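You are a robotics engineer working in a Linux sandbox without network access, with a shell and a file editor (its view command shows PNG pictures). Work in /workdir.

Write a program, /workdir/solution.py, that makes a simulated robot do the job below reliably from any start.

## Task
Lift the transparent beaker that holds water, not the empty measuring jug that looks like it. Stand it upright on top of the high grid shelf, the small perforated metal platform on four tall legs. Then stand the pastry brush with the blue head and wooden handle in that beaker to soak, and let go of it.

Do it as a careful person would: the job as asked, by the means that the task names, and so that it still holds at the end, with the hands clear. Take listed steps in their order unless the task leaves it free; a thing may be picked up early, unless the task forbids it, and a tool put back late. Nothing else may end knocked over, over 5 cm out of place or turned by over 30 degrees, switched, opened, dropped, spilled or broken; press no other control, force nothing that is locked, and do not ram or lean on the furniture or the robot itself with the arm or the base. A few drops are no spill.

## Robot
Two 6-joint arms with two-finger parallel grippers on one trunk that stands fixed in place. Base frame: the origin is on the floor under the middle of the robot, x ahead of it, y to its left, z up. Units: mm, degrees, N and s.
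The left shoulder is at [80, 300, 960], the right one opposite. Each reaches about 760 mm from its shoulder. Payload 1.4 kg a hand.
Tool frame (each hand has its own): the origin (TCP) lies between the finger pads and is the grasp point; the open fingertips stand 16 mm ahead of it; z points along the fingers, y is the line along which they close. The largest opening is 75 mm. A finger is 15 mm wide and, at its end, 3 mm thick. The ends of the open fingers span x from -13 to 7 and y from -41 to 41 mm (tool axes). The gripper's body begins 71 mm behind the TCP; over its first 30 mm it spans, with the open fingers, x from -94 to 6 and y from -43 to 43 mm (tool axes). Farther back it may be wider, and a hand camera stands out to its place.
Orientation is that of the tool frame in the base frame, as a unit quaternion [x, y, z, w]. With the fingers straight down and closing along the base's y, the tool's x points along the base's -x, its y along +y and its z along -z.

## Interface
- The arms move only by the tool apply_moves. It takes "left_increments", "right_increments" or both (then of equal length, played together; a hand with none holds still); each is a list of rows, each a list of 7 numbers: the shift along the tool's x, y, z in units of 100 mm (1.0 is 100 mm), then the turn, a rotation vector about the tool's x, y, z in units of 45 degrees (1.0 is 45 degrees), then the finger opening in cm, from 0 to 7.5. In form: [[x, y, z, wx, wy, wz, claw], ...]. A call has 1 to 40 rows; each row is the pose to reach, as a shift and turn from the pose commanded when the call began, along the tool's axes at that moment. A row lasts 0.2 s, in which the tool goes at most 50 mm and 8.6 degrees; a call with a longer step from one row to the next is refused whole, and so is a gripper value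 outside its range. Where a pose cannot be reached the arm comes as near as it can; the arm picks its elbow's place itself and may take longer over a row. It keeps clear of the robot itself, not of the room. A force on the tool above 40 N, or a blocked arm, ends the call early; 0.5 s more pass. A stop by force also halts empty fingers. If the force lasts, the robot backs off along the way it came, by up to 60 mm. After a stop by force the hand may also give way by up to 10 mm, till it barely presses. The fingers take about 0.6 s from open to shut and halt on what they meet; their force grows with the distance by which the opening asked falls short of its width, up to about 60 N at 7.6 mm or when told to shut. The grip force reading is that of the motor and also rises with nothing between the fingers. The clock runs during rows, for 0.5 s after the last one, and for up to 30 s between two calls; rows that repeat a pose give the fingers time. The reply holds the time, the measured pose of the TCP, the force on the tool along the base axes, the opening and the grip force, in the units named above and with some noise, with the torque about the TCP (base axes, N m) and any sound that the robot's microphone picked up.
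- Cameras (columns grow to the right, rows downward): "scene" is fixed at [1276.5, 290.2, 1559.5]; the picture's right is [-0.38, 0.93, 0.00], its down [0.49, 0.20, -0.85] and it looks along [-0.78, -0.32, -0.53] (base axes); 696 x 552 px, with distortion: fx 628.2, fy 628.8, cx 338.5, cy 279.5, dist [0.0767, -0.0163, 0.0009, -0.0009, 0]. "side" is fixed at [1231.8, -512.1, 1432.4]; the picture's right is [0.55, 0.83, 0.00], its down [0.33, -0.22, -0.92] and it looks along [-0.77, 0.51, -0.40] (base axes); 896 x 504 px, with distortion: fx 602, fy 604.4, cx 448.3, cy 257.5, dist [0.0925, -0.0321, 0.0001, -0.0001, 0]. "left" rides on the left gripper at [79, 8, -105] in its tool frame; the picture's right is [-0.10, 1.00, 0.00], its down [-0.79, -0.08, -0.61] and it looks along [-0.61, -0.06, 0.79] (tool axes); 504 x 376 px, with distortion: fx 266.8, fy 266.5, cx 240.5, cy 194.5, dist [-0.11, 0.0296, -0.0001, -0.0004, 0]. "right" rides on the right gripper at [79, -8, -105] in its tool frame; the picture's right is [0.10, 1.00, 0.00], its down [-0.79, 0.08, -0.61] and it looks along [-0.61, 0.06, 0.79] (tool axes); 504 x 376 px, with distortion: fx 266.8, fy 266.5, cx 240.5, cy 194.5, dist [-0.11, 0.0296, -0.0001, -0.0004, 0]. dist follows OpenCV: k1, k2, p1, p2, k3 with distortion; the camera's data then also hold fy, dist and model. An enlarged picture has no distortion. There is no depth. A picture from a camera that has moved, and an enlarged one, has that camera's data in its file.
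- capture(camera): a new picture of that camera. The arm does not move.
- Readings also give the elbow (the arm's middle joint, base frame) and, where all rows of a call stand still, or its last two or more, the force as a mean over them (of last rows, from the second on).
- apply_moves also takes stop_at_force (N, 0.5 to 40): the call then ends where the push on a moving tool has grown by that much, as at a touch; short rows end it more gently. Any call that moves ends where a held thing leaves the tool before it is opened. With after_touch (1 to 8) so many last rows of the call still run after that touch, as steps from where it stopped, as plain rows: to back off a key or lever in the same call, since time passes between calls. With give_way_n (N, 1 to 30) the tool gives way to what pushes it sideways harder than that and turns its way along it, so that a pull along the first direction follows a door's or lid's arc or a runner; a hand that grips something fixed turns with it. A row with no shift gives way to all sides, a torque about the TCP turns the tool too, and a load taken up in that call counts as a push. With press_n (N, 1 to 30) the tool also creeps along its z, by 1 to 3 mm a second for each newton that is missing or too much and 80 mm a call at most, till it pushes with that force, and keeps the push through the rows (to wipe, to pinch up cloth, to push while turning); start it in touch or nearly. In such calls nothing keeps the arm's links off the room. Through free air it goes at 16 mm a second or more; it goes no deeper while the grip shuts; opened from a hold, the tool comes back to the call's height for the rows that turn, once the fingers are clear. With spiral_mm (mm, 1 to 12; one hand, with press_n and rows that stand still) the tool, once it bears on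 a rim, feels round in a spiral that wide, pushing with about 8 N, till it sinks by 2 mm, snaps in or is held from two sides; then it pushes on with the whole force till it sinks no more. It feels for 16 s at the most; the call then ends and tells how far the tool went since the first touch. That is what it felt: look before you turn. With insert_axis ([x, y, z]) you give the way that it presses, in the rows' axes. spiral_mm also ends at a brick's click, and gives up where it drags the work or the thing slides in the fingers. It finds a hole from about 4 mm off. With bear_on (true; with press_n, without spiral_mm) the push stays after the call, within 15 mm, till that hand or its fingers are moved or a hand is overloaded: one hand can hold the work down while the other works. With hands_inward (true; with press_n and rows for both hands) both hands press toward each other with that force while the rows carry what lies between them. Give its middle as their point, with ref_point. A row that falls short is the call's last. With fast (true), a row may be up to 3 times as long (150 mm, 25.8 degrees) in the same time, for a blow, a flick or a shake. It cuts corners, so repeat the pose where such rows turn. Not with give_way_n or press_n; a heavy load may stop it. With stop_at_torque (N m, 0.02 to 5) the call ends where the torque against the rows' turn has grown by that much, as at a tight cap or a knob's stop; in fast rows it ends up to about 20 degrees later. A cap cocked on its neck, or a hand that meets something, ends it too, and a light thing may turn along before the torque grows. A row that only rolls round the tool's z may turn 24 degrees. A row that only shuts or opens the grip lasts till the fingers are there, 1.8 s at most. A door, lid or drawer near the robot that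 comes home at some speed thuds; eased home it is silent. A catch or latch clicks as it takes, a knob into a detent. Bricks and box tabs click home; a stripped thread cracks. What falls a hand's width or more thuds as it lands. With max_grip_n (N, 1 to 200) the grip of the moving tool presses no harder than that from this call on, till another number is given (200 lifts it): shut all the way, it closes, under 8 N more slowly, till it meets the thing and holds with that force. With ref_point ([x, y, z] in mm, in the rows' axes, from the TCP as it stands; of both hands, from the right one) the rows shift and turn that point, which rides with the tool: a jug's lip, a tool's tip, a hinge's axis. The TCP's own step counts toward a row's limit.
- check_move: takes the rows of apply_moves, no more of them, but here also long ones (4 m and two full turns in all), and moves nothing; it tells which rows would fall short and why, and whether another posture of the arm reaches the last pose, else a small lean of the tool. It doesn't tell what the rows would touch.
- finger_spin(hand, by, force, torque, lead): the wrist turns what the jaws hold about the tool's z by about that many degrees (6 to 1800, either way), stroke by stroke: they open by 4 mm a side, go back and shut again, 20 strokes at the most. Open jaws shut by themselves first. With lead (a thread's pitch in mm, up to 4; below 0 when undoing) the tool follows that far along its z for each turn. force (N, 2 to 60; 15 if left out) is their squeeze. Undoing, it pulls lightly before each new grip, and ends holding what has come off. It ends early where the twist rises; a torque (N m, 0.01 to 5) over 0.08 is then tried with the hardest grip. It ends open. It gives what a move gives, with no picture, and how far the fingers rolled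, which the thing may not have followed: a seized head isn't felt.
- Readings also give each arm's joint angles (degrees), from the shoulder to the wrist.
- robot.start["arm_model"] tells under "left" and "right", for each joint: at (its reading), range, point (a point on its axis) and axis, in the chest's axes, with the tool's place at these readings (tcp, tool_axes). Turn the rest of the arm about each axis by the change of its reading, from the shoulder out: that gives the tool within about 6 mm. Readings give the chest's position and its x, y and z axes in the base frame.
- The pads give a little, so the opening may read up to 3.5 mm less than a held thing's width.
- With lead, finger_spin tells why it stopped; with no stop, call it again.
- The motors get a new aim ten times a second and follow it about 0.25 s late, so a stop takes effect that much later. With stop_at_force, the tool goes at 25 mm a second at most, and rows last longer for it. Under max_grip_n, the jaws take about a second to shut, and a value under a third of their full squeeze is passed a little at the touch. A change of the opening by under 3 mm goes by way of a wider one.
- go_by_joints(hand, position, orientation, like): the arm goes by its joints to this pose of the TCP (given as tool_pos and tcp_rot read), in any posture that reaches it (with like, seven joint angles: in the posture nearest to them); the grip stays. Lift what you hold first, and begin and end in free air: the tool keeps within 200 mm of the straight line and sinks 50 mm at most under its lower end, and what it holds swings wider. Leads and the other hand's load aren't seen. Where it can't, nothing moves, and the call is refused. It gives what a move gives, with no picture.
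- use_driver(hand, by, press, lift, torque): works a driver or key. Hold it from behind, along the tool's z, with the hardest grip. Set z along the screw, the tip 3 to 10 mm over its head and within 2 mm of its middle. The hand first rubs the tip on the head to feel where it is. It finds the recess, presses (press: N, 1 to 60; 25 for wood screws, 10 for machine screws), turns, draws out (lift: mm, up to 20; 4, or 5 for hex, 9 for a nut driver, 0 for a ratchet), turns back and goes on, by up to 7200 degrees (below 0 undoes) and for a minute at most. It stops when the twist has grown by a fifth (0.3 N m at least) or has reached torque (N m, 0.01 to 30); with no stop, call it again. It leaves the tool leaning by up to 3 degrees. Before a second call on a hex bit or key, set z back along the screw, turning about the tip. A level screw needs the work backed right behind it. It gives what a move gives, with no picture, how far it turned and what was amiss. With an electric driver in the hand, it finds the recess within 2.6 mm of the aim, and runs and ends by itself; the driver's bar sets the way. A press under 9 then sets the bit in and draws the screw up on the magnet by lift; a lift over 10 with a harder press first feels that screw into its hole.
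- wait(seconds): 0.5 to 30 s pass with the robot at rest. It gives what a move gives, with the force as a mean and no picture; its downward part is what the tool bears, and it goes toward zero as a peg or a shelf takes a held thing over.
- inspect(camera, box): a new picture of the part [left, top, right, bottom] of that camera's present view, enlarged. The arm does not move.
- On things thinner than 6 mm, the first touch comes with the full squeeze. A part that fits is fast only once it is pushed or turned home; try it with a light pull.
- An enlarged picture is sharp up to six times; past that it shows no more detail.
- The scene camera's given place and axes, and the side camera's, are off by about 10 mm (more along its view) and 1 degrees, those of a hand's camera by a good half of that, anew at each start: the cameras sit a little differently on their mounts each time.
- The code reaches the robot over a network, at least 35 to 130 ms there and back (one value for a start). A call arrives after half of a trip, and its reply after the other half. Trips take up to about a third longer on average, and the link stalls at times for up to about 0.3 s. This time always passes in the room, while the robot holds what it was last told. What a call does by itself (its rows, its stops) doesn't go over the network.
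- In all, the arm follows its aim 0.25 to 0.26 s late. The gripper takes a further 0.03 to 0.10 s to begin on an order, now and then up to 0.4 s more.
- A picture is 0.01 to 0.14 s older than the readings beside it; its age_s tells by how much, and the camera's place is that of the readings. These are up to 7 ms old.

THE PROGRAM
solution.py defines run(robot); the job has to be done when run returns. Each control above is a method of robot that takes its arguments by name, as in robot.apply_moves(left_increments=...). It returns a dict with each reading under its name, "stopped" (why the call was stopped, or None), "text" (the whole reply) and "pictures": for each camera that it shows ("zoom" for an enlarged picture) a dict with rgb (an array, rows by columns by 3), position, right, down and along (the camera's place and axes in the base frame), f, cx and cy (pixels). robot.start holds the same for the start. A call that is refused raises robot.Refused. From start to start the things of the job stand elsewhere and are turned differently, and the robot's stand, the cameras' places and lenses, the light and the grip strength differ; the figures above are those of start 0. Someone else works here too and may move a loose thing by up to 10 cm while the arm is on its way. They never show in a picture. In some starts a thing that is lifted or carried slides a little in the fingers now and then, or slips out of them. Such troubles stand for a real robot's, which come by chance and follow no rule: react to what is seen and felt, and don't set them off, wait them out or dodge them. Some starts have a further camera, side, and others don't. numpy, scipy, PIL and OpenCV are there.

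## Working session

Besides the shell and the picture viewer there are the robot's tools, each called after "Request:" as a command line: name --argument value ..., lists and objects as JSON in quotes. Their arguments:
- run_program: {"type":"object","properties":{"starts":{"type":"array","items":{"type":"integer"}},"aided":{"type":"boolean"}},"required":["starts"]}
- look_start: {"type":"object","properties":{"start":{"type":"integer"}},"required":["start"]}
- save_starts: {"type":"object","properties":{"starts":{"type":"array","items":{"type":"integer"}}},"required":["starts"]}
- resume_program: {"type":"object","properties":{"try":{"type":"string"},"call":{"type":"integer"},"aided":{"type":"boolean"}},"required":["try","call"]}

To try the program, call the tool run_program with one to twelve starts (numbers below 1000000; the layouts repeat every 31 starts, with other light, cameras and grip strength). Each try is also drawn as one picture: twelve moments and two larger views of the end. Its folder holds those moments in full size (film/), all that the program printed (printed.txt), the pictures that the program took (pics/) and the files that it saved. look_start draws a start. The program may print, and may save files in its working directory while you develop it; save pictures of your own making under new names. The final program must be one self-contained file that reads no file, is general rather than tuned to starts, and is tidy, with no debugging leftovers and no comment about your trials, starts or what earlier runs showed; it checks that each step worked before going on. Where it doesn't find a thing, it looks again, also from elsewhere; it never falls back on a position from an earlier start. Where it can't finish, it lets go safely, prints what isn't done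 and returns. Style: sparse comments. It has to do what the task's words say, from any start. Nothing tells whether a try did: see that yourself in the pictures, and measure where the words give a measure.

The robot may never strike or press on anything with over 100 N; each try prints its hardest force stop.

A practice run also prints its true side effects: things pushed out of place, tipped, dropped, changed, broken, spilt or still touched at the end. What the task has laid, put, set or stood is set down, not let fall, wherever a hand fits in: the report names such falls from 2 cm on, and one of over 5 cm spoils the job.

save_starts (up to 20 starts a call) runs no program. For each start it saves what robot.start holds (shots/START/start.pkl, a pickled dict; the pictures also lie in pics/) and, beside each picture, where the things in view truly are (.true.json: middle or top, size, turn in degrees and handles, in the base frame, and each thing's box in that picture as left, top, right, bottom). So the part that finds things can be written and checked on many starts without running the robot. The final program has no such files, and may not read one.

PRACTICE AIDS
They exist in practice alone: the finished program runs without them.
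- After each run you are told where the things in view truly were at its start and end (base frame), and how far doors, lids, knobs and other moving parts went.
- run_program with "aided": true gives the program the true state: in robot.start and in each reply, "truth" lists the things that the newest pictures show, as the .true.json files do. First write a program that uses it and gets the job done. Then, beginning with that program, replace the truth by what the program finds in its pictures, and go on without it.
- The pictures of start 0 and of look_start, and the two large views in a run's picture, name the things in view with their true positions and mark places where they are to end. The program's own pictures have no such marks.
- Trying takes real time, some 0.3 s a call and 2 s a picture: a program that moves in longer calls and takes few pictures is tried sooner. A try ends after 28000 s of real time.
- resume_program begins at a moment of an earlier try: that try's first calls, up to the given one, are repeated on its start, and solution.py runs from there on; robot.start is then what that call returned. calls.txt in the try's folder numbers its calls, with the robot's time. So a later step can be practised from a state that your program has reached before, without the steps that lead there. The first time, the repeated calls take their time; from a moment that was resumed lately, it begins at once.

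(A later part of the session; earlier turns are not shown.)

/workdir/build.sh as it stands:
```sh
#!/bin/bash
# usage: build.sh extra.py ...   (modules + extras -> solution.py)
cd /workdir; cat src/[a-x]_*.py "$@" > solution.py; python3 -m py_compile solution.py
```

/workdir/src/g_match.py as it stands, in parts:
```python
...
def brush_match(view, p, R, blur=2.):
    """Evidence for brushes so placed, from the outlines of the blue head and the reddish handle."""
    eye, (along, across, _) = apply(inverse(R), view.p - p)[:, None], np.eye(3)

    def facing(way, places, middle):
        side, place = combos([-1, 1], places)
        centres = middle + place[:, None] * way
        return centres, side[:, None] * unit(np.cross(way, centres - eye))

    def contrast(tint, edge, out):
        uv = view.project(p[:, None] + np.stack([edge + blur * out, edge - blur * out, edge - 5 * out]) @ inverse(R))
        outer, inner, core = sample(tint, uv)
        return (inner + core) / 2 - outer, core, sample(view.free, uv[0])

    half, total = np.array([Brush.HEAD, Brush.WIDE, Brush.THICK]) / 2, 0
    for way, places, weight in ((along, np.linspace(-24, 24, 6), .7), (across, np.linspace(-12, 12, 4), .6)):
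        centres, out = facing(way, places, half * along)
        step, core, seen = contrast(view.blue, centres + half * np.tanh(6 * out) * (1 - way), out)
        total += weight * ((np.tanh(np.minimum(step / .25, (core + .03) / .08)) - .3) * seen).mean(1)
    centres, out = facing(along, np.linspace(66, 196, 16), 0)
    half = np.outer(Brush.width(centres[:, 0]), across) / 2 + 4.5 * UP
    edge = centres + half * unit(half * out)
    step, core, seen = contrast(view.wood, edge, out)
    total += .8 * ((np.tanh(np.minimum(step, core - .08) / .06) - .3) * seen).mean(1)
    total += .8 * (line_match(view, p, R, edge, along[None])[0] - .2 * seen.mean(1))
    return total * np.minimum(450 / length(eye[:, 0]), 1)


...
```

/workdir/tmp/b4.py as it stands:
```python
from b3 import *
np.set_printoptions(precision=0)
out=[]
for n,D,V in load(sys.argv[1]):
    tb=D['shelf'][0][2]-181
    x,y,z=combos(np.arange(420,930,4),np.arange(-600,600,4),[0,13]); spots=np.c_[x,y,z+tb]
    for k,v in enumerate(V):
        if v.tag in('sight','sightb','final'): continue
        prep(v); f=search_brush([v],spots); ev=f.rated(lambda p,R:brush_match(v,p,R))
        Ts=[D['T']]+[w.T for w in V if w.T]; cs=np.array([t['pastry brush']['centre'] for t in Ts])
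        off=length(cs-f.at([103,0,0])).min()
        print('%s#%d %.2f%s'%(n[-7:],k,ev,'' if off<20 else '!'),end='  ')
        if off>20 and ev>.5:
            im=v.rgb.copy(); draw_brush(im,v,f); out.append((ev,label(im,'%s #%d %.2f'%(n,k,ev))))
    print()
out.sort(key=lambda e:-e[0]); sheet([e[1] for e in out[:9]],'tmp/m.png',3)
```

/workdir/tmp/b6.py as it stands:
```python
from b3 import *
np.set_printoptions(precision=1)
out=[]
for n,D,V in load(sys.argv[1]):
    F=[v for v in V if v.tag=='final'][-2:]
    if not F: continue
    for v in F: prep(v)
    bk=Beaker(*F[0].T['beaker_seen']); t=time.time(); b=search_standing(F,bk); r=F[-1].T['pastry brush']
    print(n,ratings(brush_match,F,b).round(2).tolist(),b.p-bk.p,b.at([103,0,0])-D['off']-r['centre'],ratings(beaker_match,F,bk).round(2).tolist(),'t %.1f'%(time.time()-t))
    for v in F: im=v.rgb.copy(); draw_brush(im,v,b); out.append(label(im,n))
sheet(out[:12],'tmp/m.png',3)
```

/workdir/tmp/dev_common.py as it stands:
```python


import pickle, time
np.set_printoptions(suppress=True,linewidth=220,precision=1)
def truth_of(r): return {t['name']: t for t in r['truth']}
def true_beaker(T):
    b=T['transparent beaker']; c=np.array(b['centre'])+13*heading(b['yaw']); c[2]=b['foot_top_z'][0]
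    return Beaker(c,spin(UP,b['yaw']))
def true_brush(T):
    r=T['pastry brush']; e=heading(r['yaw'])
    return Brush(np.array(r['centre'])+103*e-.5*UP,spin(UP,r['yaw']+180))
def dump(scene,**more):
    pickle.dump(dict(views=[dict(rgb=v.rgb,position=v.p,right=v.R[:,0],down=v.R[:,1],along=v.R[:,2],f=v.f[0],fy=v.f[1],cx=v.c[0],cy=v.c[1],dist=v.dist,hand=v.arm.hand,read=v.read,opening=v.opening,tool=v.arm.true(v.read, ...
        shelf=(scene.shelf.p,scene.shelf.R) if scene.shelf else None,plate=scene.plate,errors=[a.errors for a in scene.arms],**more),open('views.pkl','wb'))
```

View /workdir/tmp/m.png

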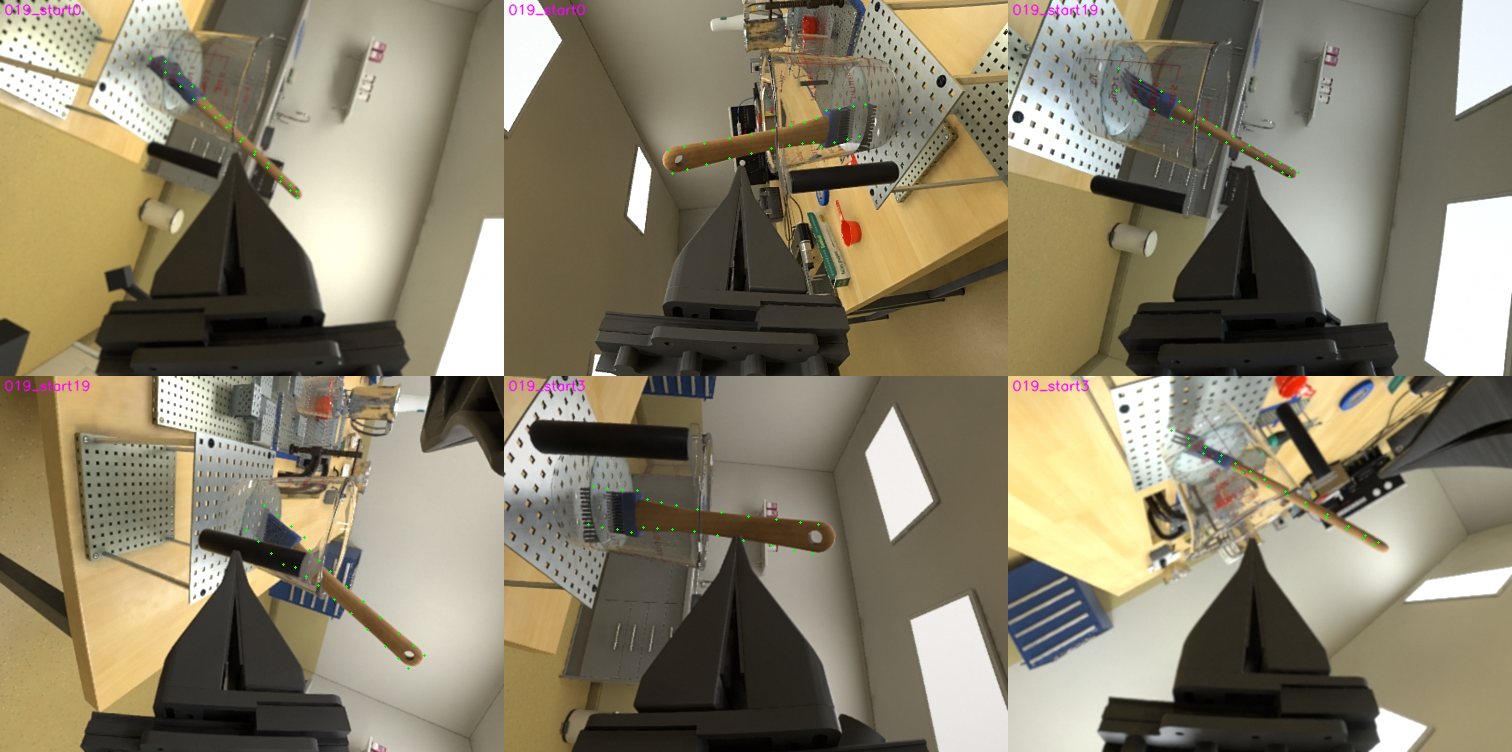

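```bash
cd /workdir && sed -i 's|((np.tanh(np.minimum(step / .25, (core + .03) / .08)) - .3) \* seen)|((np.tanh(np.minimum(step / .25, (core + .03) / .08).clip(0)) - .3) * seen)|' src/g_match.py && grep -n "core + .03" src/g_match.py && python tmp/b6.py '019_*' && python tmp/b4.py '019_*' | tr ' ' '\n' | grep '!' | sort -r | head -12 | tr '\n' ' '; ./build.sh tmp/dev_common.py tmp/test_all.py
```

```text
106:        total += weight * ((np.tanh(np.minimum(step / .25, (core + .03) / .08).clip(0)) - .3) * seen).mean(1)
019_start0 [1.22, 0.85] [-0.5 19.2  6.6] [ 1.3  0.4 -2.3] [1.04, 1.01] t 0.4
019_start19 [1.24, 0.79] [13.4  1.5 13.5] [-2.5  1.1  2.3] [1.08, 0.5] t 0.4
019_start3 [1.13, 0.82] [  2.2 -20.7   0.5] [ 0.5 -6.1 -7.4] [0.97, 0.9] t 0.4
1.51! 0.98! 0.88! 0.54! 0.51! 0.48! 0.45! 0.37! 0.32! 0.31! 0.26! 0.21! 
```

Request:
run_program --starts '[22,2,20,12,14,21,28,9]' --aided true

```text
start 22: the program ran to its end; ended at 667 s after 228 calls; force stops 0; side effects: none; picture: runs/020_start22/film.png
truly, at the start (base frame, mm): transparent beaker middle [737.0, -5.0, 928.0], turned 0.0 degrees; high grid shelf top [631.0, -202.0, 1041.0], turned 0.0 degrees; pastry brush middle [580.0, 77.0, 866.0], turned 78.0 degrees; beaker top [750.0, -5.0, 877.0], turned 0.0 degrees; measuring cup middle [757.0, 346.0, 877.0], turned 0.0 degrees; measuring cup middle [821.0, 158.0, 875.0], turned 63.0 degrees; measuring cup middle [828.0, 163.0, 882.0], turned 63.0 degrees
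truly, at the end (base frame, mm): transparent beaker middle [615.0, -204.0, 1096.0], turned 10.0 degrees; high grid shelf top [631.0, -202.0, 1041.0], turned 0.0 degrees; pastry brush middle [590.0, -210.0, 1144.0], turned 13.0 degrees; beaker top [628.0, -202.0, 1045.0], turned 10.0 degrees; measuring cup middle [757.0, 346.0, 877.0], turned 0.0 degrees
truly, parts that move: wax paper box lid turns from 0 (shut) to 130 (open) degrees: 18.6 at the start, 18.6 to 18.6 on the way, 18.6 at the end
off [ 0.2 -1.1  0.8] 7
    found seen [749.6  -4.9 876.6] 0 views 9 true [750.0, -5.0, 877.0] 0.0 0 
plan right 34.0 [-86.5   0.   70. ] pitch 25 9.6 9.6 [ 631.  -202.9 1042.1] 10
    sight ev 0.76 handle 1.00/1.00 moved [ 1.7 -1.5  0.9] tilt 0
    sight ev 0.63 handle 1.00/1.00 moved [ 1.2 -1.4  0.6] tilt 0
    shut  open right 18.1
    raised  open right 18.1
    sight ev 0.82 handle 0.60/0.60 moved [-3.  -0.8 -1.8] tilt 2
    sight ev 0.76 handle 0.60/0.60 moved [-5.4  1.  -3.8] tilt 3
    hover true [628.0, -203.0, 1085.0] 10.0 2  open right 18.1
    borne  open right 18.1
    found seen [ 628.3 -204.4 1046. ] 8 views 15 true [628.0, -202.0, 1045.0] 10.0 0 
    foundb [590.6 138.9 869.5] -104 views 19 err [-2. -4.  4.] axis 4 
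pick left place 105.0 pitch 120.0 lean 6.0 twist 15.0 score -1.4
    #19 left sightb [1.53] moved [ 3.   2.9 -0.1] [0. 0. 3.] err [ 1. -1.  4.] axis 3 
    #20 left sightb [1.42] moved [3.  0.7 0.1] [ 0.  0. -0.] err [ 4. -1.  4.] axis 3 
    down 10.7 
    shut  open left 16.8
    #21 right sightb [1.78] moved [-7.6 -0.9 -3.7] [-6.  4.  0.] err [-5. -1. -1.] axis 3 
handover [166.9  -5.7   0. ] z [-0.3  0.9 -0. ] y [0. 0. 1.] at [ 556.6  181.  1041.3] score -0.8
    #22 right sightb [1.05] moved [7.1 4.5 1.3] [-0. -0. -1.] err [ 3.  3. -1.] axis 3 
    #23 right sightb [1.03] moved [7.9 5.3 0.4] [-0. -0. -1.] err [12.  8. -1.] axis 2 
    taken  open left 16.8 open right 7.9
    #24 left sightb [1.65] moved [-14.3  -3.9  -5.2] [ 1. -1. -2.] err [-3.  1. -7.] axis 2 
    #25 left sightb [1.53, 1.57] moved [ 3.1 -0.3  1.7] [3. 2. 0.] err [-0.  0. -4.] axis 1 
    confirm [1.36, 1.24] [ 0.8 -0.3 -1.4]
    dipped [595.0, -209.0, 1145.0] [1045.0, 1245.0] 90 err [ 1.  2. -5.] axis 1  open right 7.9
    #27 right final [1.11, 0.75] moved [-2.4 -7.5  5.6] [-1.  1. -3.] err [-3. -1.  1.] axis 1 [11.7  9.8 11.4]
    confirm [1.26, 1.12] [-1.6  2.9  1.3]
DONE

start 2: the program ran to its end; ended at 601 s after 209 calls; force stops 0; side effects: spilled 6 ml or g; beaker was dropped, not set down; something was spilt; picture: runs/020_start2/film.png
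truly, at the start (base frame, mm): transparent beaker middle [775.0, -71.0, 928.0], turned 91.0 degrees; high grid shelf top [631.0, -252.0, 1041.0], turned 0.0 degrees; pastry brush middle [620.0, 103.0, 866.0], turned -104.0 degrees; beaker top [775.0, -58.0, 877.0], turned 91.0 degrees; measuring cup middle [757.0, 296.0, 877.0], turned 0.0 degrees; wax paper box lid middle [772.0, 520.0, 919.0], turned to 18.6 degrees (shut 0.0, open 130.0); wax paper box middle [769.0, 532.0, 886.0], turned 18.0 degrees; wax paper roll middle [768.0, 534.0, 883.0], turned 18.0 degrees
truly, at the end (base frame, mm): transparent beaker middle [644.0, -43.0, 923.0], turned -88.0 degrees; high grid shelf top [631.0, -252.0, 1041.0], turned 0.0 degrees; pastry brush middle [620.0, 103.0, 866.0], turned -104.0 degrees; beaker top [658.0, -56.0, 874.0], turned -88.0 degrees; wax paper box lid middle [772.0, 520.0, 919.0], turned to 18.6 degrees (shut 0.0, open 130.0); measuring cup middle [828.0, 113.0, 882.0], turned 63.0 degrees; measuring cup middle [821.0, 108.0, 875.0], turned 63.0 degrees; wax paper roll middle [768.0, 534.0, 883.0], turned 18.0 degrees; wax paper box middle [769.0, 532.0, 886.0], turned 18.0 degrees; measuring cup middle [757.0, 296.0, 877.0], turned 0.0 degrees
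truly, parts that move: wax paper box lid turns from 0 (shut) to 130 (open) degrees: 18.6 at the start, 18.6 to 18.6 on the way, 18.6 at the end
off [-1.1 -1.2  0.4] 7
    found seen [777.7 -59.7 875.7] 93 views 9 true [775.0, -58.0, 877.0] 91.0 0 
plan right 24.0 [ 43.2  28.8 110. ] pitch 12 1.4 0.6 [716.6 -60.8 872.1] 63
    sight ev 0.76 handle 0.00/0.00 moved [-5.   3.   0.8] tilt 0
    sight ev 0.48 handle 0.00/0.00 moved [ 4.5  0.9 -0.2] tilt 0
    shut  open right 5.6
    raised  open right 5.2
    sight ev 0.32 handle 0.00/0.00 moved [-1.5  3.1 -1.3] tilt 2
the right arm was stopped: stopped in row 20 (right hand): the held thing left the tool; the commanded pose is now the measured one
    found seen [757.2 -54.8 877.2] 71 views 15 true [757.0, -54.0, 877.0] 70.0 0 
plan right 24.0 [ 29.8  44.6 107.2] pitch 17 4.2 3.5 [ 629.7 -253.5 1041.3] 40
    sight ev 0.72 handle 0.00/0.00 moved [1.2 0.2 0.1] tilt 0
    sight ev 0.42 handle 0.00/0.00 moved [ 0.2 -0.3  1.2] tilt 0
    shut  open right 3.4
    raised  open right 3.6
    sight ev 0.59 handle 0.00/0.00 moved [ 7.8  6.9 -3.9] tilt 1
the right arm was stopped: stopped in row 7 (right hand): the held thing left the tool; the commanded pose is now the measured one
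FAILED the beaker of water was not found

start 20: the program ran to its end; ended at 715 s after 226 calls; force stops 0; side effects: none; picture: runs/020_start20/film.png
truly, at the start (base frame, mm): transparent beaker middle [701.0, -62.0, 928.0], turned -169.0 degrees; high grid shelf top [581.0, -252.0, 1041.0], turned 0.0 degrees; pastry brush middle [585.0, 101.0, 866.0], turned 33.0 degrees; beaker top [688.0, -65.0, 877.0], turned -169.0 degrees; measuring cup middle [707.0, 296.0, 877.0], turned 0.0 degrees; wax paper box lid middle [722.0, 520.0, 919.0], turned to 18.6 degrees (shut 0.0, open 130.0); wax paper box middle [719.0, 532.0, 886.0], turned 18.0 degrees; measuring cup middle [771.0, 108.0, 875.0], turned 63.0 degrees; measuring cup middle [778.0, 113.0, 882.0], turned 63.0 degrees
truly, at the end (base frame, mm): transparent beaker middle [593.0, -245.0, 1096.0], turned -155.0 degrees; high grid shelf top [581.0, -252.0, 1041.0], turned 0.0 degrees; pastry brush middle [548.0, -273.0, 1138.0], turned 45.0 degrees; beaker top [581.0, -251.0, 1045.0], turned -155.0 degrees; measuring cup middle [707.0, 296.0, 877.0], turned 0.0 degrees
truly, parts that move: wax paper box lid turns from 0 (shut) to 130 (open) degrees: 18.6 at the start, 18.6 to 18.6 on the way, 18.6 at the end
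off [ 1.7 -0.6 -0.8] 7
    found seen [685.3 -63.5 876.7] -169 views 9 true [688.0, -65.0, 877.0] -169.0 0 
plan right 24.0 [ 25.8  47.6 100.1] pitch 30 7.0 7.0 [ 582.2 -252.9 1040.5] -150
    sight ev 0.82 handle 0.62/0.80 moved [-2.1 -2.1  0.3] tilt 0
    sight ev 0.77 handle 0.75/1.00 moved [0.7 0.4 0.3] tilt 0
    shut  open right 6.2
    raised  open right 6.1
    sight ev 0.92 handle 0.86/1.00 moved [ 3.5 -4.6 -3.2] tilt 1
    sight ev 0.91 handle 0.91/1.00 moved [ 6.1 -4.7 -3.1] tilt 2
    hover true [579.0, -250.0, 1082.0] -155.0 1  open right 6.1
    borne  open right 6.1
    found seen [ 580.1 -252.8 1044.9] -155 views 15 true [581.0, -251.0, 1045.0] -155.0 0 
    foundb [582.2 102.8 866.9] -146 views 18 err [ 1. -3.  1.] axis 2 
pick left place 105.0 pitch 54.0 lean 6.0 twist 0.0 score -0.6
    #18 left sightb [1.45] moved [-6.5  6.3  1.1] [-0.  0. -0.] err [-5.  3.  2.] axis 2 
    #19 left sightb [1.32] moved [-2.6  1.8  1.1] [ 0. -0.  0.] err [-8.  5.  3.] axis 2 
    down 7.3 
    shut  open left 17.5
    #20 right sightb [1.63] moved [-3.7 -2.4 -1.4] [-6. -2.  2.] err [-4.  0.  3.] axis 6 
handover [165.4  -0.   -5.2] z [-0.1  0.   1. ] y [ 0. -1.  0.] at [ 624.3   98.5 1026.7] score -0.3
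    #21 right sightb [1.05] moved [ 9.1 -4.6 -0.9] [-0.  0. -3.] err [ 4. -2.  0.] axis 2 
    #22 right sightb [1.03] moved [ 3.6  0.8 -0.8] [-0.  1. -0.] err [ 8. -1. -0.] axis 2 
    taken  open left 17.0 open right 16.8
    #23 left sightb [1.23] moved [-4.9  2.9  1.1] [7. 1. 1.] err [ 1.  3. -0.] axis 2 
    #24 left sightb [1.2, 1.27] moved [0.5 0.7 0.8] [ 0.  1. -1.] err [2. 3. 1.] axis 2 
    confirm [1.52, 1.06] [ 2.4 -2.  -1.3]
    dipped [561.0, -273.0, 1144.0] [1045.0, 1243.0] 72 err [ 3.  4. -1.] axis 1  open right 16.9
    #26 right final [1.16, 0.93] moved [ -9.8  -2.3 -16.7] [40.  2.  0.] err [-6. -2. -4.] axis 2 [ 0.4 17.4  1.7]
    confirm [1.29, 0.78] [-2.3  3.7 -0.7]
DONE

start 12: the program ran to its end; ended at 1042 s after 342 calls; force stops 0; side effects: none; picture: runs/020_start12/film.png
truly, at the start (base frame, mm): transparent beaker middle [687.0, 45.0, 928.0], turned 0.0 degrees; high grid shelf top [581.0, -152.0, 1041.0], turned 0.0 degrees; pastry brush middle [617.0, 230.0, 866.0], turned 75.0 degrees; beaker top [700.0, 45.0, 877.0], turned 0.0 degrees; measuring cup middle [707.0, 396.0, 877.0], turned 0.0 degrees; measuring cup middle [771.0, 208.0, 875.0], turned 63.0 degrees; measuring cup middle [778.0, 213.0, 882.0], turned 63.0 degrees
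truly, at the end (base frame, mm): transparent beaker middle [572.0, -154.0, 1096.0], turned 14.0 degrees; high grid shelf top [581.0, -152.0, 1041.0], turned 0.0 degrees; pastry brush middle [554.0, -172.0, 1134.0], turned 40.0 degrees; beaker top [585.0, -151.0, 1045.0], turned 14.0 degrees; measuring cup middle [707.0, 396.0, 877.0], turned 0.0 degrees
truly, parts that move: wax paper box lid turns from 0 (shut) to 130 (open) degrees: 18.6 at the start, 18.6 to 18.6 on the way, 18.6 at the end
4 -2.1  0.9] tilt 0
    sight ev 0.57 handle 0.88/0.90 moved [0.6 4.9 0.7] tilt 0
    shut  open right 18.1
    raised  open right 18.1
    sight ev 0.76 handle 0.60/0.60 moved [-1.6 -1.  -2.9] tilt 2
    sight ev 0.72 handle 0.60/0.60 moved [-4.2 -1.3 -4.5] tilt 3
    hover true [584.0, -151.0, 1087.0] 15.0 2  open right 18.2
    borne  open right 18.2
    found seen [ 583.8 -147.7 1044.2] 17 views 15 true [585.0, -151.0, 1045.0] 14.0 0 
    foundb [618.4 229.3 863.4] -105 views 21 err [ 0.  2. -3.] axis 1 
pick left place 160.0 pitch 100.0 lean 18.0 twist 0.0 score -4.8
    #21 left sightb [1.0] moved [4.5 1.5 0.1] [-0. -0. -0.] err [ 5.  3. -2.] axis 1 
    #22 left sightb [1.02] moved [-0.1 -1.  -0.1] [-0.  0.  0.] err [ 5.  2. -3.] axis 1 
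    down 11.0 
    shut 
the fingers did not get the brush
    foundb [621.5 229.5 864.2] -101 views 26 err [-0. -3. -2.] axis 1 
pick left place 160.0 pitch 80.0 lean 18.0 twist 0.0 score -5.0
    #26 left sightb [0.71] moved [3.7 7.5 0.5] [-0. -0. -1.] err [ 4.  5. -1.] axis 0 
    #27 left sightb [0.85] moved [0.4 2.  0.3] [0. 0. 0.] err [ 4.  7. -1.] axis 0 
    down 11.9 
the left arm was stopped: stopped in row 3 (left hand): the held thing left the tool; the commanded pose is now the measured one
    foundb [652.7 219.8 864.4] -120 views 32 err [ 0. -2. -1.] axis 2 
pick left place 105.0 pitch 45.0 lean 6.0 twist -15.0 score -2.4
    #32 left sightb [1.16] moved [-2.9  5.9  1.2] [ 0.  0. -0.] err [-2.  3.  1.] axis 2 
    #33 left sightb [1.3] moved [-1.1  2.7  1.4] [ 0.  0. -0.] err [-4.  6.  2.] axis 1 
    down 5.3 
    shut  open left 16.5
    #34 right sightb [1.34] moved [-1.9 -3.  -4.3] [6. 1. 0.] err [ 2.  0. -1.] axis 3 
handover [165.4  -0.   -5.2] z [-0.1  0.   1. ] y [ 0. -1.  0.] at [ 641.6  216.3 1000.3] score -0.3
    #35 right sightb [0.97] moved [3.9 2.7 1.1] [-0.  0. -1.] err [ 7. -1. -2.] axis 2 
    #36 right sightb [0.96] moved [0.  1.7 0.5] [0. 0. 0.] err [ 6. -0. -1.] axis 3 
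    taken  open left 16.6 open right 16.9
    #37 left sightb [1.56] moved [-7.8 -0.9  5.7] [-4. -2. -1.] err [ 0. -1.  1.] axis 2 
    #38 left sightb [1.55, 1.84] moved [1.5 1.2 0.8] [ 3. -1.  1.] err [2. 1. 2.] axis 0 
    confirm [1.43, 1.3] [ 2.9 -3.5 -1.1]
    dipped [561.0, -172.0, 1142.0] [1045.0, 1239.0] 114 err [1. 3. 2.] axis 0  open right 16.5
    #40 right final [1.06, 0.68] moved [ -6.6  -4.9 -11.4] [22.  7. -1.] err [-1. -2.  1.] axis 1 [10.9 16.7  8.3]
    confirm [1.48, 1.16] [-2.8  1.7  2. ]
DONE

start 14: the program ran to its end; ended at 878 s after 309 calls; force stops 0; side effects: none; picture: runs/020_start14/film.png
truly, at the start (base frame, mm): transparent beaker middle [737.0, -55.0, 928.0], turned 0.0 degrees; high grid shelf top [631.0, -252.0, 1041.0], turned 0.0 degrees; pastry brush middle [588.0, -45.0, 866.0], turned 87.0 degrees; beaker top [750.0, -55.0, 877.0], turned 0.0 degrees; measuring cup middle [757.0, 296.0, 877.0], turned 0.0 degrees; wax paper box lid middle [772.0, 520.0, 919.0], turned to 18.6 degrees (shut 0.0, open 130.0); wax paper box middle [769.0, 532.0, 886.0], turned 18.0 degrees; wax paper roll middle [768.0, 534.0, 883.0], turned 18.0 degrees
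truly, at the end (base frame, mm): transparent beaker middle [616.0, -254.0, 1096.0], turned 3.0 degrees; high grid shelf top [631.0, -252.0, 1041.0], turned 0.0 degrees; pastry brush middle [590.0, -256.0, 1143.0], turned 2.0 degrees; beaker top [629.0, -253.0, 1045.0], turned 3.0 degrees; measuring cup middle [757.0, 296.0, 877.0], turned 0.0 degrees
truly, parts that move: wax paper box lid turns from 0 (shut) to 130 (open) degrees: 18.6 at the start, 18.6 to 18.6 on the way, 18.6 at the end
h 25 9.6 9.6 [ 630.9 -252.6 1040.5] 5
    sight ev 0.80 handle 1.00/1.00 moved [-0.1  0.7  1.7] tilt 0
    sight ev 0.68 handle 1.00/1.00 moved [0.1 3.  1.9] tilt 0
    shut  open right 18.7
    raised  open right 18.7
    sight ev 0.78 handle 0.60/0.60 moved [ 2.8  1.2 -0.7] tilt 1
    sight ev 0.77 handle 0.60/0.60 moved [-2.1  0.1 -3.7] tilt 3
    hover true [629.0, -254.0, 1086.0] 4.0 2  open right 18.7
    borne  open right 18.7
    found seen [ 629.  -252.9 1043.9] 4 views 15 true [629.0, -253.0, 1045.0] 3.0 0 
    foundb [585.3 -45.1 866.2] -93 views 18 err [ 0. -3.  0.] axis 1 
pick left place 75.0 pitch 48.0 lean 6.0 twist 15.0 score -2.0
    #18 left sightb [1.09] moved [ 0.8  2.4 -0.1] [ 0.  0. -0.] err [ 1. -0.  0.] axis 1 
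    #19 left sightb [-0.73] moved [-2.7  1.5 -0.5] [ 0. -0. -0.] err [ 54. -32.  -0.] axis 1 
the brush is no longer where it was seen
    foundb [620.9   8.7 869.2] -94 views 23 err [ 1. -3.  3.] axis 3 
pick left place 105.0 pitch 48.0 lean 12.0 twist 15.0 score -3.2
    #23 left sightb [1.01] moved [-3.2  1.  -0.6] [-0. -0. -0.] err [-3. -2.  3.] axis 3 
    #24 left sightb [1.21] moved [ 3.  -0.5 -0.6] [-0.  0. -0.] err [ 1. -3.  2.] axis 3 
    down 6.0 
    shut 
the fingers did not get the brush
    foundb [624.2   7.6 868.3] -92 views 28 err [-0. -4.  2.] axis 4 
pick left place 75.0 pitch 51.0 lean 12.0 twist 15.0 score -3.1
    #28 left sightb [1.15] moved [ 1.8  0.5 -0.1] [-0. -0.  0.] err [ 1. -3.  2.] axis 4 
    #29 left sightb [1.4] moved [ 3.6  0.8 -0.4] [-0.  0. -0.] err [ 5. -3.  2.] axis 4 
    down 6.5 
    shut  open left 22.5
    #30 right sightb [1.86] moved [-3.7  0.7 -5.3] [-2.  5.  1.] err [ 1.  6. -1.] axis 11 
handover [165.4  -5.2   0. ] z [-0.1  1.  -0. ] y [0. 0. 1.] at [ 624.8   31.  1069.9] score -0.5
    #31 right sightb [1.12] moved [6.7 0.8 3.7] [-0. -2. -1.] err [9. 5. 2.] axis 10 
    #32 right sightb [1.2] moved [ 7.5 -1.9 -0.8] [ 0. -0.  0.] err [17.  3.  1.] axis 10 
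    taken  open left 21.5 open right 6.6
    #33 left sightb [1.59] moved [-21.   -0.4  -7.4] [-2. -1. -8.] err [-4.  3. -7.] axis 1 
    #34 left sightb [1.48, 1.62] moved [ 2.8 -1.   0.9] [-3. -0. -0.] err [-2.  2. -5.] axis 2 
    confirm [1.24, 1.16] [ 2.2 -4.9 -2.2]
    dipped [595.0, -255.0, 1145.0] [1045.0, 1245.0] 92 err [-3.  2. -3.] axis 0  open right 6.6
    #36 right final [1.01, 0.76] moved [ 0.5 -9.   3.3] [ 1.  0. -3.] err [-3. -1.  2.] axis 1 [ 9.8  4.2 12.5]
    confirm [1.05, 1.21] [-2.9  7.7  3.2]
DONE

start 21: the program ran to its end; ended at 817 s after 259 calls; force stops 0; side effects: none; picture: runs/020_start21/film.png
truly, at the start (base frame, mm): transparent beaker middle [668.0, -89.0, 928.0], turned -86.0 degrees; high grid shelf top [581.0, -252.0, 1041.0], turned 0.0 degrees; pastry brush middle [516.0, 57.0, 866.0], turned 88.0 degrees; measuring cup middle [707.0, 296.0, 877.0], turned 0.0 degrees; wax paper box lid middle [722.0, 520.0, 919.0], turned to 18.6 degrees (shut 0.0, open 130.0); wax paper box middle [719.0, 532.0, 886.0], turned 18.0 degrees; wax paper roll middle [718.0, 534.0, 883.0], turned 18.0 degrees; measuring cup middle [771.0, 108.0, 875.0], turned 63.0 degrees; measuring cup middle [778.0, 113.0, 882.0], turned 63.0 degrees
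truly, at the end (base frame, mm): transparent beaker middle [583.0, -239.0, 1096.0], turned -107.0 degrees; high grid shelf top [581.0, -252.0, 1041.0], turned 0.0 degrees; pastry brush middle [544.0, -259.0, 1133.0], turned 12.0 degrees; beaker top [579.0, -252.0, 1045.0], turned -107.0 degrees; measuring cup middle [707.0, 296.0, 877.0], turned 0.0 degrees
truly, parts that move: wax paper box lid turns from 0 (shut) to 130 (open) degrees: 18.6 at the start, 18.6 to 18.6 on the way, 18.6 at the end
off [-0.3  0.4  0.2] 7
    found seen [ 665.9 -100.4  876.9] -88 views 9 true None -86.0 0 
plan right 24.0 [-48.7 -22.9 104.2] pitch 22 5.3 4.9 [ 580.7 -251.5 1040.4] -105
    sight ev 0.66 handle 0.40/0.60 moved [ 3.2 -0.5 -0.2] tilt 0
    sight ev 1.11 handle 0.87/0.90 moved [-2.1  0.9 -1.6] tilt 0
    shut  open right 6.7
    raised  open right 6.7
    sight ev 0.90 handle 0.75/0.96 moved [-0.9  5.3 -0.5] tilt 2
    sight ev 1.07 handle 0.92/0.95 moved [ 2.9  6.8 -0. ] tilt 3
    hover true [582.0, -252.0, 1089.0] -107.0 2  open right 6.6
    borne  open right 6.6
    found seen [ 579.1 -251.9 1044.1] -106 views 15 true [579.0, -252.0, 1045.0] -107.0 0 
    foundb [515.9  59.5 866.4] -94 views 20 err [-3. -0.  0.] axis 4 
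pick right place 160.0 pitch 120.0 lean 6.0 twist 15.0 score -2.5
    #20 right sightb [1.57] moved [ 1.1  3.8 -0. ] [ 0. -0.  1.] err [-1.  4.  0.] axis 3 
    #21 right sightb [1.41] moved [-3.   1.8  0.4] [ 0. -0.  0.] err [-4.  5.  1.] axis 3 
    down 25.3 
    shut 
the fingers did not get the brush
    foundb [509.1  57.5 867.8] -97 views 25 err [-0. -3.  2.] axis 2 
pick right place 160.0 pitch 120.0 lean 0.0 twist 15.0 score -2.4
    #25 right sightb [1.54] moved [-1.4  7.3  0.3] [-0.  0.  0.] err [-2.  4.  2.] axis 2 
    #26 right sightb [1.31] moved [-5.6  4.8  0.6] [ 0. -0.  1.] err [-7.  9.  3.] axis 2 
    down 13.1 
    shut  open right 16.1
    #27 left sightb [1.48] moved [-15.6   9.1   0.3] [35. -4. -0.] err [ 0.  9. -0.] axis 2 
    #28 left sightb [1.28, 1.98] moved [ -3.5 -11.7  -1.2] [-8.  1.  0.] err [-2. -1. -2.] axis 0 
    confirm [1.26, 0.98] [ 2.1 -2.2 -1.9]
    dipped [548.0, -262.0, 1141.0] [1045.0, 1237.0] 117 err [-1. -1. -1.] axis 1  open right 15.3
    #30 right final [1.17, 0.63] moved [-2.5  4.5  8.2] [-151.   -1.  -11.] err [ 2. -1.  1.] axis 2 [19.2 10.9 12.5]
    confirm [1.66, 1.43] [-3.7  3.3  1.6]
DONE

start 28: the program ran to its end; ended at 495 s after 159 calls; force stops 13, the hardest at 40 N; side effects: beaker tipped; spilled 149 ml or g; beaker is still touched; pastry brush is still touched; something was spilt; picture: runs/020_start28/film.png
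truly, at the start (base frame, mm): transparent beaker middle [781.0, 43.0, 928.0], turned 15.0 degrees; high grid shelf top [631.0, -152.0, 1041.0], turned 0.0 degrees; pastry brush middle [567.0, 183.0, 866.0], turned -103.0 degrees; beaker top [794.0, 46.0, 877.0], turned 15.0 degrees; measuring cup middle [757.0, 396.0, 877.0], turned 0.0 degrees; measuring cup middle [821.0, 208.0, 875.0], turned 63.0 degrees; measuring cup middle [828.0, 213.0, 882.0], turned 63.0 degrees
truly, at the end (base frame, mm): transparent beaker middle [666.0, 0.0, 991.0], turned 115.0 degrees; high grid shelf top [631.0, -152.0, 1041.0], turned 0.0 degrees; pastry brush middle [795.0, -12.0, 930.0], turned -59.0 degrees; beaker top [615.0, -9.0, 998.0], turned 115.0 degrees; measuring cup middle [821.0, 208.0, 875.0], turned 63.0 degrees; measuring cup middle [828.0, 213.0, 882.0], turned 63.0 degrees; screwdriver middle [958.0, 275.0, 928.0], turned 0.0 degrees; measuring cup middle [757.0, 396.0, 877.0], turned 0.0 degrees; upright clamp pad middle [1182.0, -32.0, 882.0], slid to 0.1 (shut -58.0, open 42.0); upright clamp screw middle [1182.0, -32.0, 986.0], turned to 7.3 degrees (shut 0.0, open 3700.0); cloudy measuring jug middle [1186.0, 122.0, 928.0], turned -31.0 degrees; upright clamp middle [1182.0, -71.0, 872.0], turned 1.0 degrees
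truly, parts that move: wax paper box lid turns from 0 (shut) to 130 (open) degrees: 18.6 at the start, 18.6 to 18.6 on the way, 18.6 at the end; upright clamp screw turns from 0 (shut) to 3700 (open) degrees: 7.3 at the start, 7.3 to 7.3 on the way, 7.3 at the end; upright clamp pad slides from -58 (shut) to 42 (open) mm: 0.1 at the start, 0.1 to 0.1 on the way, 0.1 at the end; upright clamp handle slides from 0 (shut) to -43 (open) mm: 0 at the start, 0 to 0 on the way, 0 at the end
N (the readings are from after the stop); the commanded pose is now the measured one
the right arm was stopped: stopped in row 1 (left hand): the arm was blocked; the commanded pose is now the measured one
the right arm was stopped: stopped in row 1 (left hand): the force on the tool passed its limit at 40 N (the readings are from after the stop); the commanded pose is now the measured one
the right arm was stopped: stopped in row 1 (left hand): the force on the tool passed its limit at 40 N (the readings are from after the stop); the commanded pose is now the measured one
the right arm was stopped: stopped in row 1 (left hand): the force on the tool passed its limit at 40 N (the readings are from after the stop); the commanded pose is now the measured one
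the right arm was stopped: stopped in row 1 (left hand): the force on the tool passed its limit at 40 N (the readings are from after the stop); the commanded pose is now the measured one
the right arm was stopped: stopped in row 1 (left hand): the force on the tool passed its limit at 40 N (the readings are from after the stop); the commanded pose is now the measured one
the right arm was stopped: stopped in row 1 (left hand): the force on the tool passed its limit at 40 N (the readings are from after the stop); the commanded pose is now the measured one
the right arm was stopped: stopped in row 1 (left hand): the force on the tool passed its limit at 40 N (the readings are from after the stop); the commanded pose is now the measured one
the right arm was stopped: stopped in row 1 (left hand): the force on the tool passed its limit at 40 N (the readings are from after the stop); the commanded pose is now the measured one
the right arm was stopped: stopped in row 1 (left hand): the force on the tool passed its limit at 40 N (the readings are from after the stop); the commanded pose is now the measured one
the right arm was stopped: stopped in row 1 (left hand): the force on the tool passed its limit at 40 N (the readings are from after the stop); the commanded pose is now the measured one
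the right arm was stopped: stopped in row 1 (left hand): the force on the tool passed its limit at 40 N (the readings are from after the stop); the commanded pose is now the measured one
the right arm was stopped: stopped in row 1 (left hand): the force on the tool passed its limit at 40 N (the readings are from after the stop); the commanded pose is now the measured one
FAILED the brush could not be stood in the beaker

start 9: the program ran to its end; ended at 833 s after 285 calls; force stops 0; side effects: none; picture: runs/020_start9/film.png
truly, at the start (base frame, mm): transparent beaker middle [744.0, 20.0, 928.0], turned -143.0 degrees; high grid shelf top [581.0, -152.0, 1041.0], turned 0.0 degrees; pastry brush middle [601.0, 216.0, 866.0], turned 139.0 degrees; measuring cup middle [707.0, 396.0, 877.0], turned 0.0 degrees; measuring cup middle [771.0, 208.0, 875.0], turned 63.0 degrees; measuring cup middle [778.0, 213.0, 882.0], turned 63.0 degrees
truly, at the end (base frame, mm): transparent beaker middle [594.0, -154.0, 1096.0], turned 165.0 degrees; high grid shelf top [581.0, -152.0, 1041.0], turned 0.0 degrees; pastry brush middle [557.0, -182.0, 1137.0], turned 36.0 degrees; beaker top [581.0, -150.0, 1045.0], turned 165.0 degrees; measuring cup middle [707.0, 396.0, 877.0], turned 0.0 degrees
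truly, parts that move: upright clamp screw turns from 0 (shut) to 3700 (open) degrees: 7.3 at the start, 7.3 to 7.3 on the way, 7.3 at the end; upright clamp handle slides from 0 (shut) to -43 (open) mm: 0 at the start, 0 to 0 on the way, 0 at the end; upright clamp pad slides from -58 (shut) to 42 (open) mm: 0.1 at the start, 0.1 to 0.1 on the way, 0.1 at the end; wax paper box lid turns from 0 (shut) to 130 (open) degrees: 18.6 at the start, 18.6 to 18.6 on the way, 18.6 at the end
off [ 1.  -0.1 -0.5] 6
    found seen [730.5  13.7 876.9] -143 views 9 true [733.0, 12.0, 877.0] -143.0 0 
plan left 24.0 [-36.7 -39.  108.6] pitch 15 3.5 3.5 [656.5  13.6 872.4] 172
    sight ev 0.87 handle 0.47/0.50 moved [-0.5  1.2 -0.5] tilt 0
    sight ev 1.00 handle 0.89/0.90 moved [ 0.3 -0.7 -0.3] tilt 0
    shut  open left 5.9
    raised  open left 5.8
    sight ev 0.74 handle 0.60/0.90 moved [ 8.5 -2.7 -0.8] tilt 1
    sight ev 0.72 handle 0.70/1.00 moved [ 5.2 -8.8 -0.2] tilt 2
    hover true [655.0, 17.0, 882.0] 168.0 0  open left 5.5
    borne  open left 5.5
    found seen [655.1  20.4 878. ] 169 views 15 true [656.0, 19.0, 877.0] 169.0 0 
plan right 24.0 [ 33.7 -42.4 100.1] pitch 30 7.0 7.0 [ 581.3 -152.5 1041.5] 160
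    sight ev 0.57 handle 0.44/0.60 moved [-1.7 -2.4  1.8] tilt 0
    sight ev 0.73 handle 0.75/1.00 moved [4.6 0.7 2.7] tilt 0
    shut  open right 5.7
    raised  open right 5.6
    sight ev 0.89 handle 0.85/1.00 moved [ 3.8  4.8 -0.5] tilt 0
    sight ev 1.02 handle 0.95/1.00 moved [ 5.6  3.6 -0.7] tilt 1
    hover true [580.0, -151.0, 1083.0] 165.0 0  open right 5.6
    borne  open right 5.6
    found seen [ 580.3 -148.3 1046.1] 165 views 21 true [581.0, -150.0, 1045.0] 165.0 0 
    foundb [600.4 214.6 868.1] -41 views 27 err [ 0. -1.  2.] axis 1 
pick left place 105.0 pitch 57.0 lean 0.0 twist 0.0 score -0.1
    #27 left sightb [1.38] moved [-1.8  1.3 -0.4] [ 0. -0.  0.] err [-1. -0.  2.] axis 1 
    #28 left sightb [1.55] moved [ 1.9  0.3 -0.6] [ 0. -0. -0.] err [1. 0. 1.] axis 1 
    down -0.3 
    shut  open left 17.5
    #29 right sightb [1.66] moved [-1.5 -1.4  1.5] [-6.  0. -0.] err [-1. -4.  0.] axis 0 
handover [165.4  -5.2   0. ] z [-0.1  1.  -0. ] y [0. 0. 1.] at [ 563.8  197.5 1017.1] score -0.6
    #30 right sightb [0.94] moved [ 5.7  3.6 -1.5] [ 0. -1. -1.] err [ 3.  2. -1.] axis 2 
    #31 right sightb [0.97] moved [5.8 1.  2.9] [-0.  0.  0.] err [9. 3. 2.] axis 2 
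    taken  open left 17.5 open right 8.0
    #32 left sightb [1.6] moved [-8.  -1.4 -0.7] [1. 0. 1.] err [ 3. -1.  0.] axis 1 
    #33 left sightb [1.57, 1.62] moved [-0.   0.7 -4.5] [-4. -1. -0.] err [ 2.  1. -4.] axis 1 
    confirm [0.76, 1.47] [ 2.1 -2.7 -0.6]
    dipped [559.0, -172.0, 1145.0] [1045.0, 1245.0] 80 err [ 3.  1. -2.] axis 0  open right 7.8
    #35 right final [1.16, 0.86] moved [-5.5 -7.8 -6.1] [-57.   2.  -6.] err [ 1. -2.  1.] axis 1 [16.5  4.2  8.9]
    confirm [1.19, 0.6] [-2.6  0.3  1.3]
DONE
```

```bash
cd /workdir && cut -c1-230 runs/020_start28/printed.txt | head -40
```

```text
off [-1.4 -1.1  0.5] 6
    found seen [796.7  42.6 876.1] 13 views 8 true [794.0, 46.0, 877.0] 15.0 0 
plan right 34.0 [-86.5   0.   70. ] pitch 20 9.9 8.3 [ 629.9 -153.  1041.4] 15
    sight ev 0.87 handle 0.99/1.00 moved [-0.2 -1.5  2.1] tilt 0
    sight ev 0.66 handle 0.96/0.96 moved [0.  3.1 1.5] tilt 0
    shut  open right 17.5
    raised  open right 17.5
    sight ev 0.83 handle 0.60/0.60 moved [ 0.1  1.1 -1.4] tilt 1
    sight ev 0.81 handle 0.60/0.60 moved [-2.6 -1.5 -3.9] tilt 2
    hover true [635.0, -149.0, 1090.0] 15.0 2  open right 17.2
    borne  open right 17.2
    found seen [ 635.8 -148.5 1043.2] 15 views 14 true [636.0, -149.0, 1045.0] 14.0 0 
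    foundb [570.4 185.7 863.9] 77 views 17 err [ 3. -3. -2.] axis 1 
pick left place 160.0 pitch 90.0 lean -12.0 twist 0.0 score -2.8
    #17 left sightb [0.75] moved [ 0.2  1.1 -0. ] [ 0. -0. -0.] err [ 4. -2. -2.] axis 1 
    #18 left sightb [0.77] moved [2.  0.2 0.3] [ 0. -0. -0.] err [ 6. -1. -2.] axis 1 
    down 4.9 
    shut  open left 16.1
the left arm was stopped: stopped in row 27 (left hand): the arm was blocked; the commanded pose is now the measured one
the left arm was stopped: stopped in row 13 (left hand): the force on the tool passed its limit at 40 N (the readings are from after the stop); the commanded pose is now the measured one
the right arm was stopped: stopped in row 1 (left hand): the arm was blocked; the commanded pose is now the measured one
the right arm was stopped: stopped in row 1 (left hand): the force on the tool passed its limit at 40 N (the readings are from after the stop); the commanded pose is now the measured one
the right arm was stopped: stopped in row 1 (left hand): the force on the tool passed its limit at 40 N (the readings are from after the stop); the commanded pose is now the measured one
the right arm was stopped: stopped in row 1 (left hand): the force on the tool passed its limit at 40 N (the readings are from after the stop); the commanded pose is now the measured one
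the right arm was stopped: stopped in row 1 (left hand): the force on the tool passed its limit at 40 N (the readings are from after the stop); the commanded pose is now the measured one
the right arm was stopped: stopped in row 1 (left hand): the force on the tool passed its limit at 40 N (the readings are from after the stop); the commanded pose is now the measured one
the right arm was stopped: stopped in row 1 (left hand): the force on the tool passed its limit at 40 N (the readings are from after the stop); the commanded pose is now the measured one
the right arm was stopped: stopped in row 1 (left hand): the force on the tool passed its limit at 40 N (the readings are from after the stop); the commanded pose is now the measured one
the right arm was stopped: stopped in row 1 (left hand): the force on the tool passed its limit at 40 N (the readings are from after the stop); the commanded pose is now the measured one
the right arm was stopped: stopped in row 1 (left hand): the force on the tool passed its limit at 40 N (the readings are from after the stop); the commanded pose is now the measured one
the right arm was stopped: stopped in row 1 (left hand): the force on the tool passed its limit at 40 N (the readings are from after the stop); the commanded pose is now the measured one
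the right arm was stopped: stopped in row 1 (left hand): the force on the tool passed its limit at 40 N (the readings are from after the stop); the commanded pose is now the measured one
the right arm was stopped: stopped in row 1 (left hand): the force on the tool passed its limit at 40 N (the readings are from after the stop); the commanded pose is now the measured one
FAILED the brush could not be stood in the beaker
```

View /workdir/runs/020_start28/film.png

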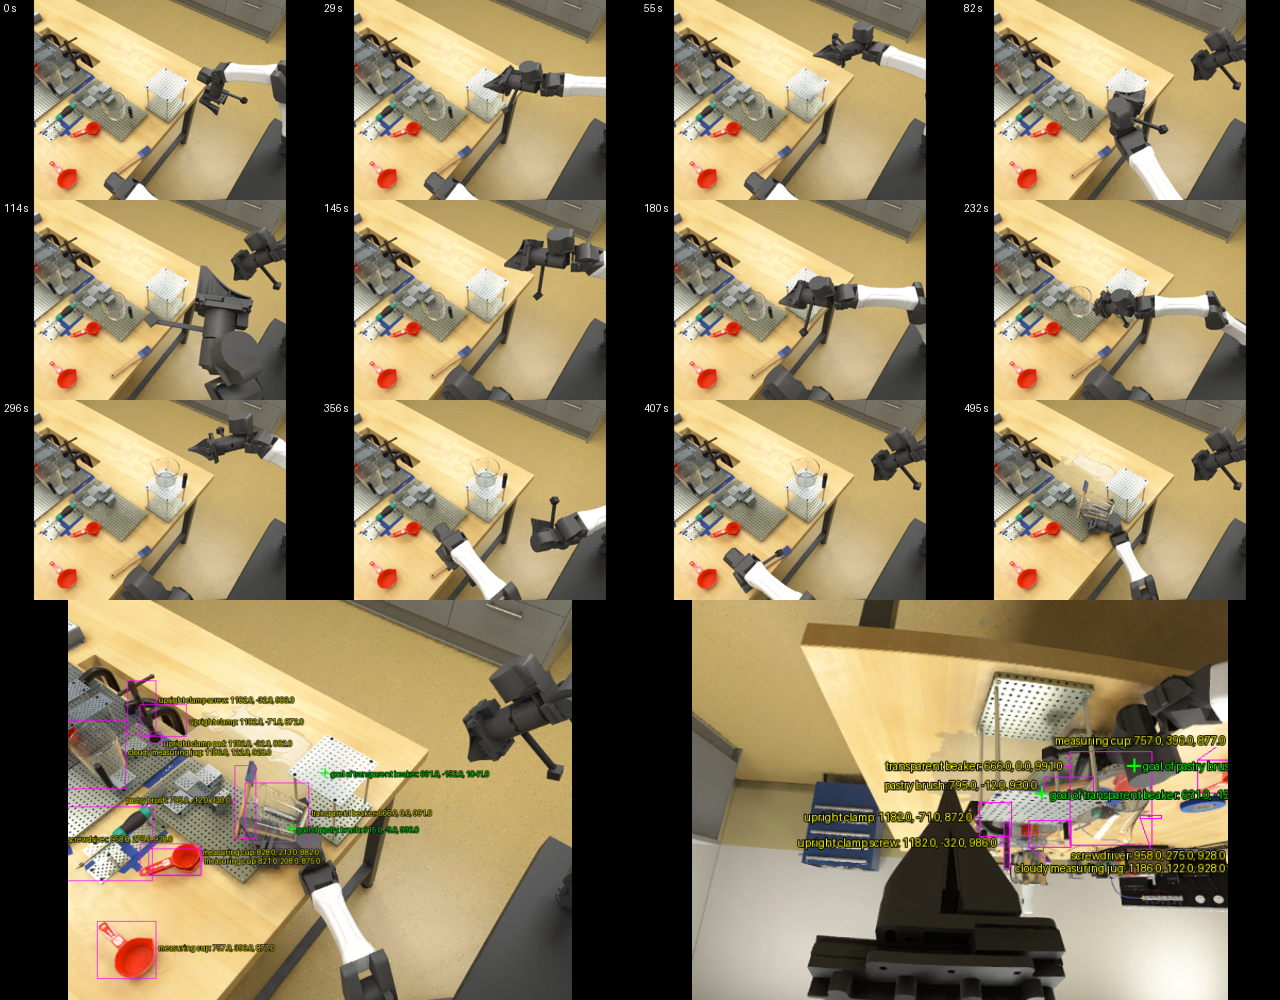

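```bash
cd /workdir && grep -n "" runs/020_start28/calls.txt | sed -n 132,152p | cut -c1-420; ls runs/020_start28 runs/020_start28/film
```

```text
132:132 409.9 s apply_moves
133:133 411.4 s apply_moves
134:134 413.0 s apply_moves
135:135 414.6 s apply_moves
136:136 420.6 s apply_moves
137:137 420.6 s capture
138:138 420.7 s capture
139:139 422.9 s apply_moves
140:140 427.6 s apply_moves
141:141 429.4 s apply_moves
142:142 436.8 s apply_moves
143:143 444.5 s apply_moves
144:144 450.4 s apply_moves
145:145 452.1 s apply_moves
146:146 456.5 s apply_moves
147:147 457.8 s apply_moves
148:148 461.8 s apply_moves
149:149 464.3 s apply_moves
150:150 467.6 s apply_moves
151:151 470.7 s apply_moves
152:152 472.6 s apply_moves
runs/020_start28:
calls.txt
film
film.png
pics
printed.txt
solution.py
views.pkl

runs/020_start28/film:
00_0s.png
01_29s.png
02_55s.png
03_82s.png
04_114s.png
05_145s.png
06_180s.png
07_232s.png
08_296s.png
09_356s.png
10_407s.png
11_495s.png
```

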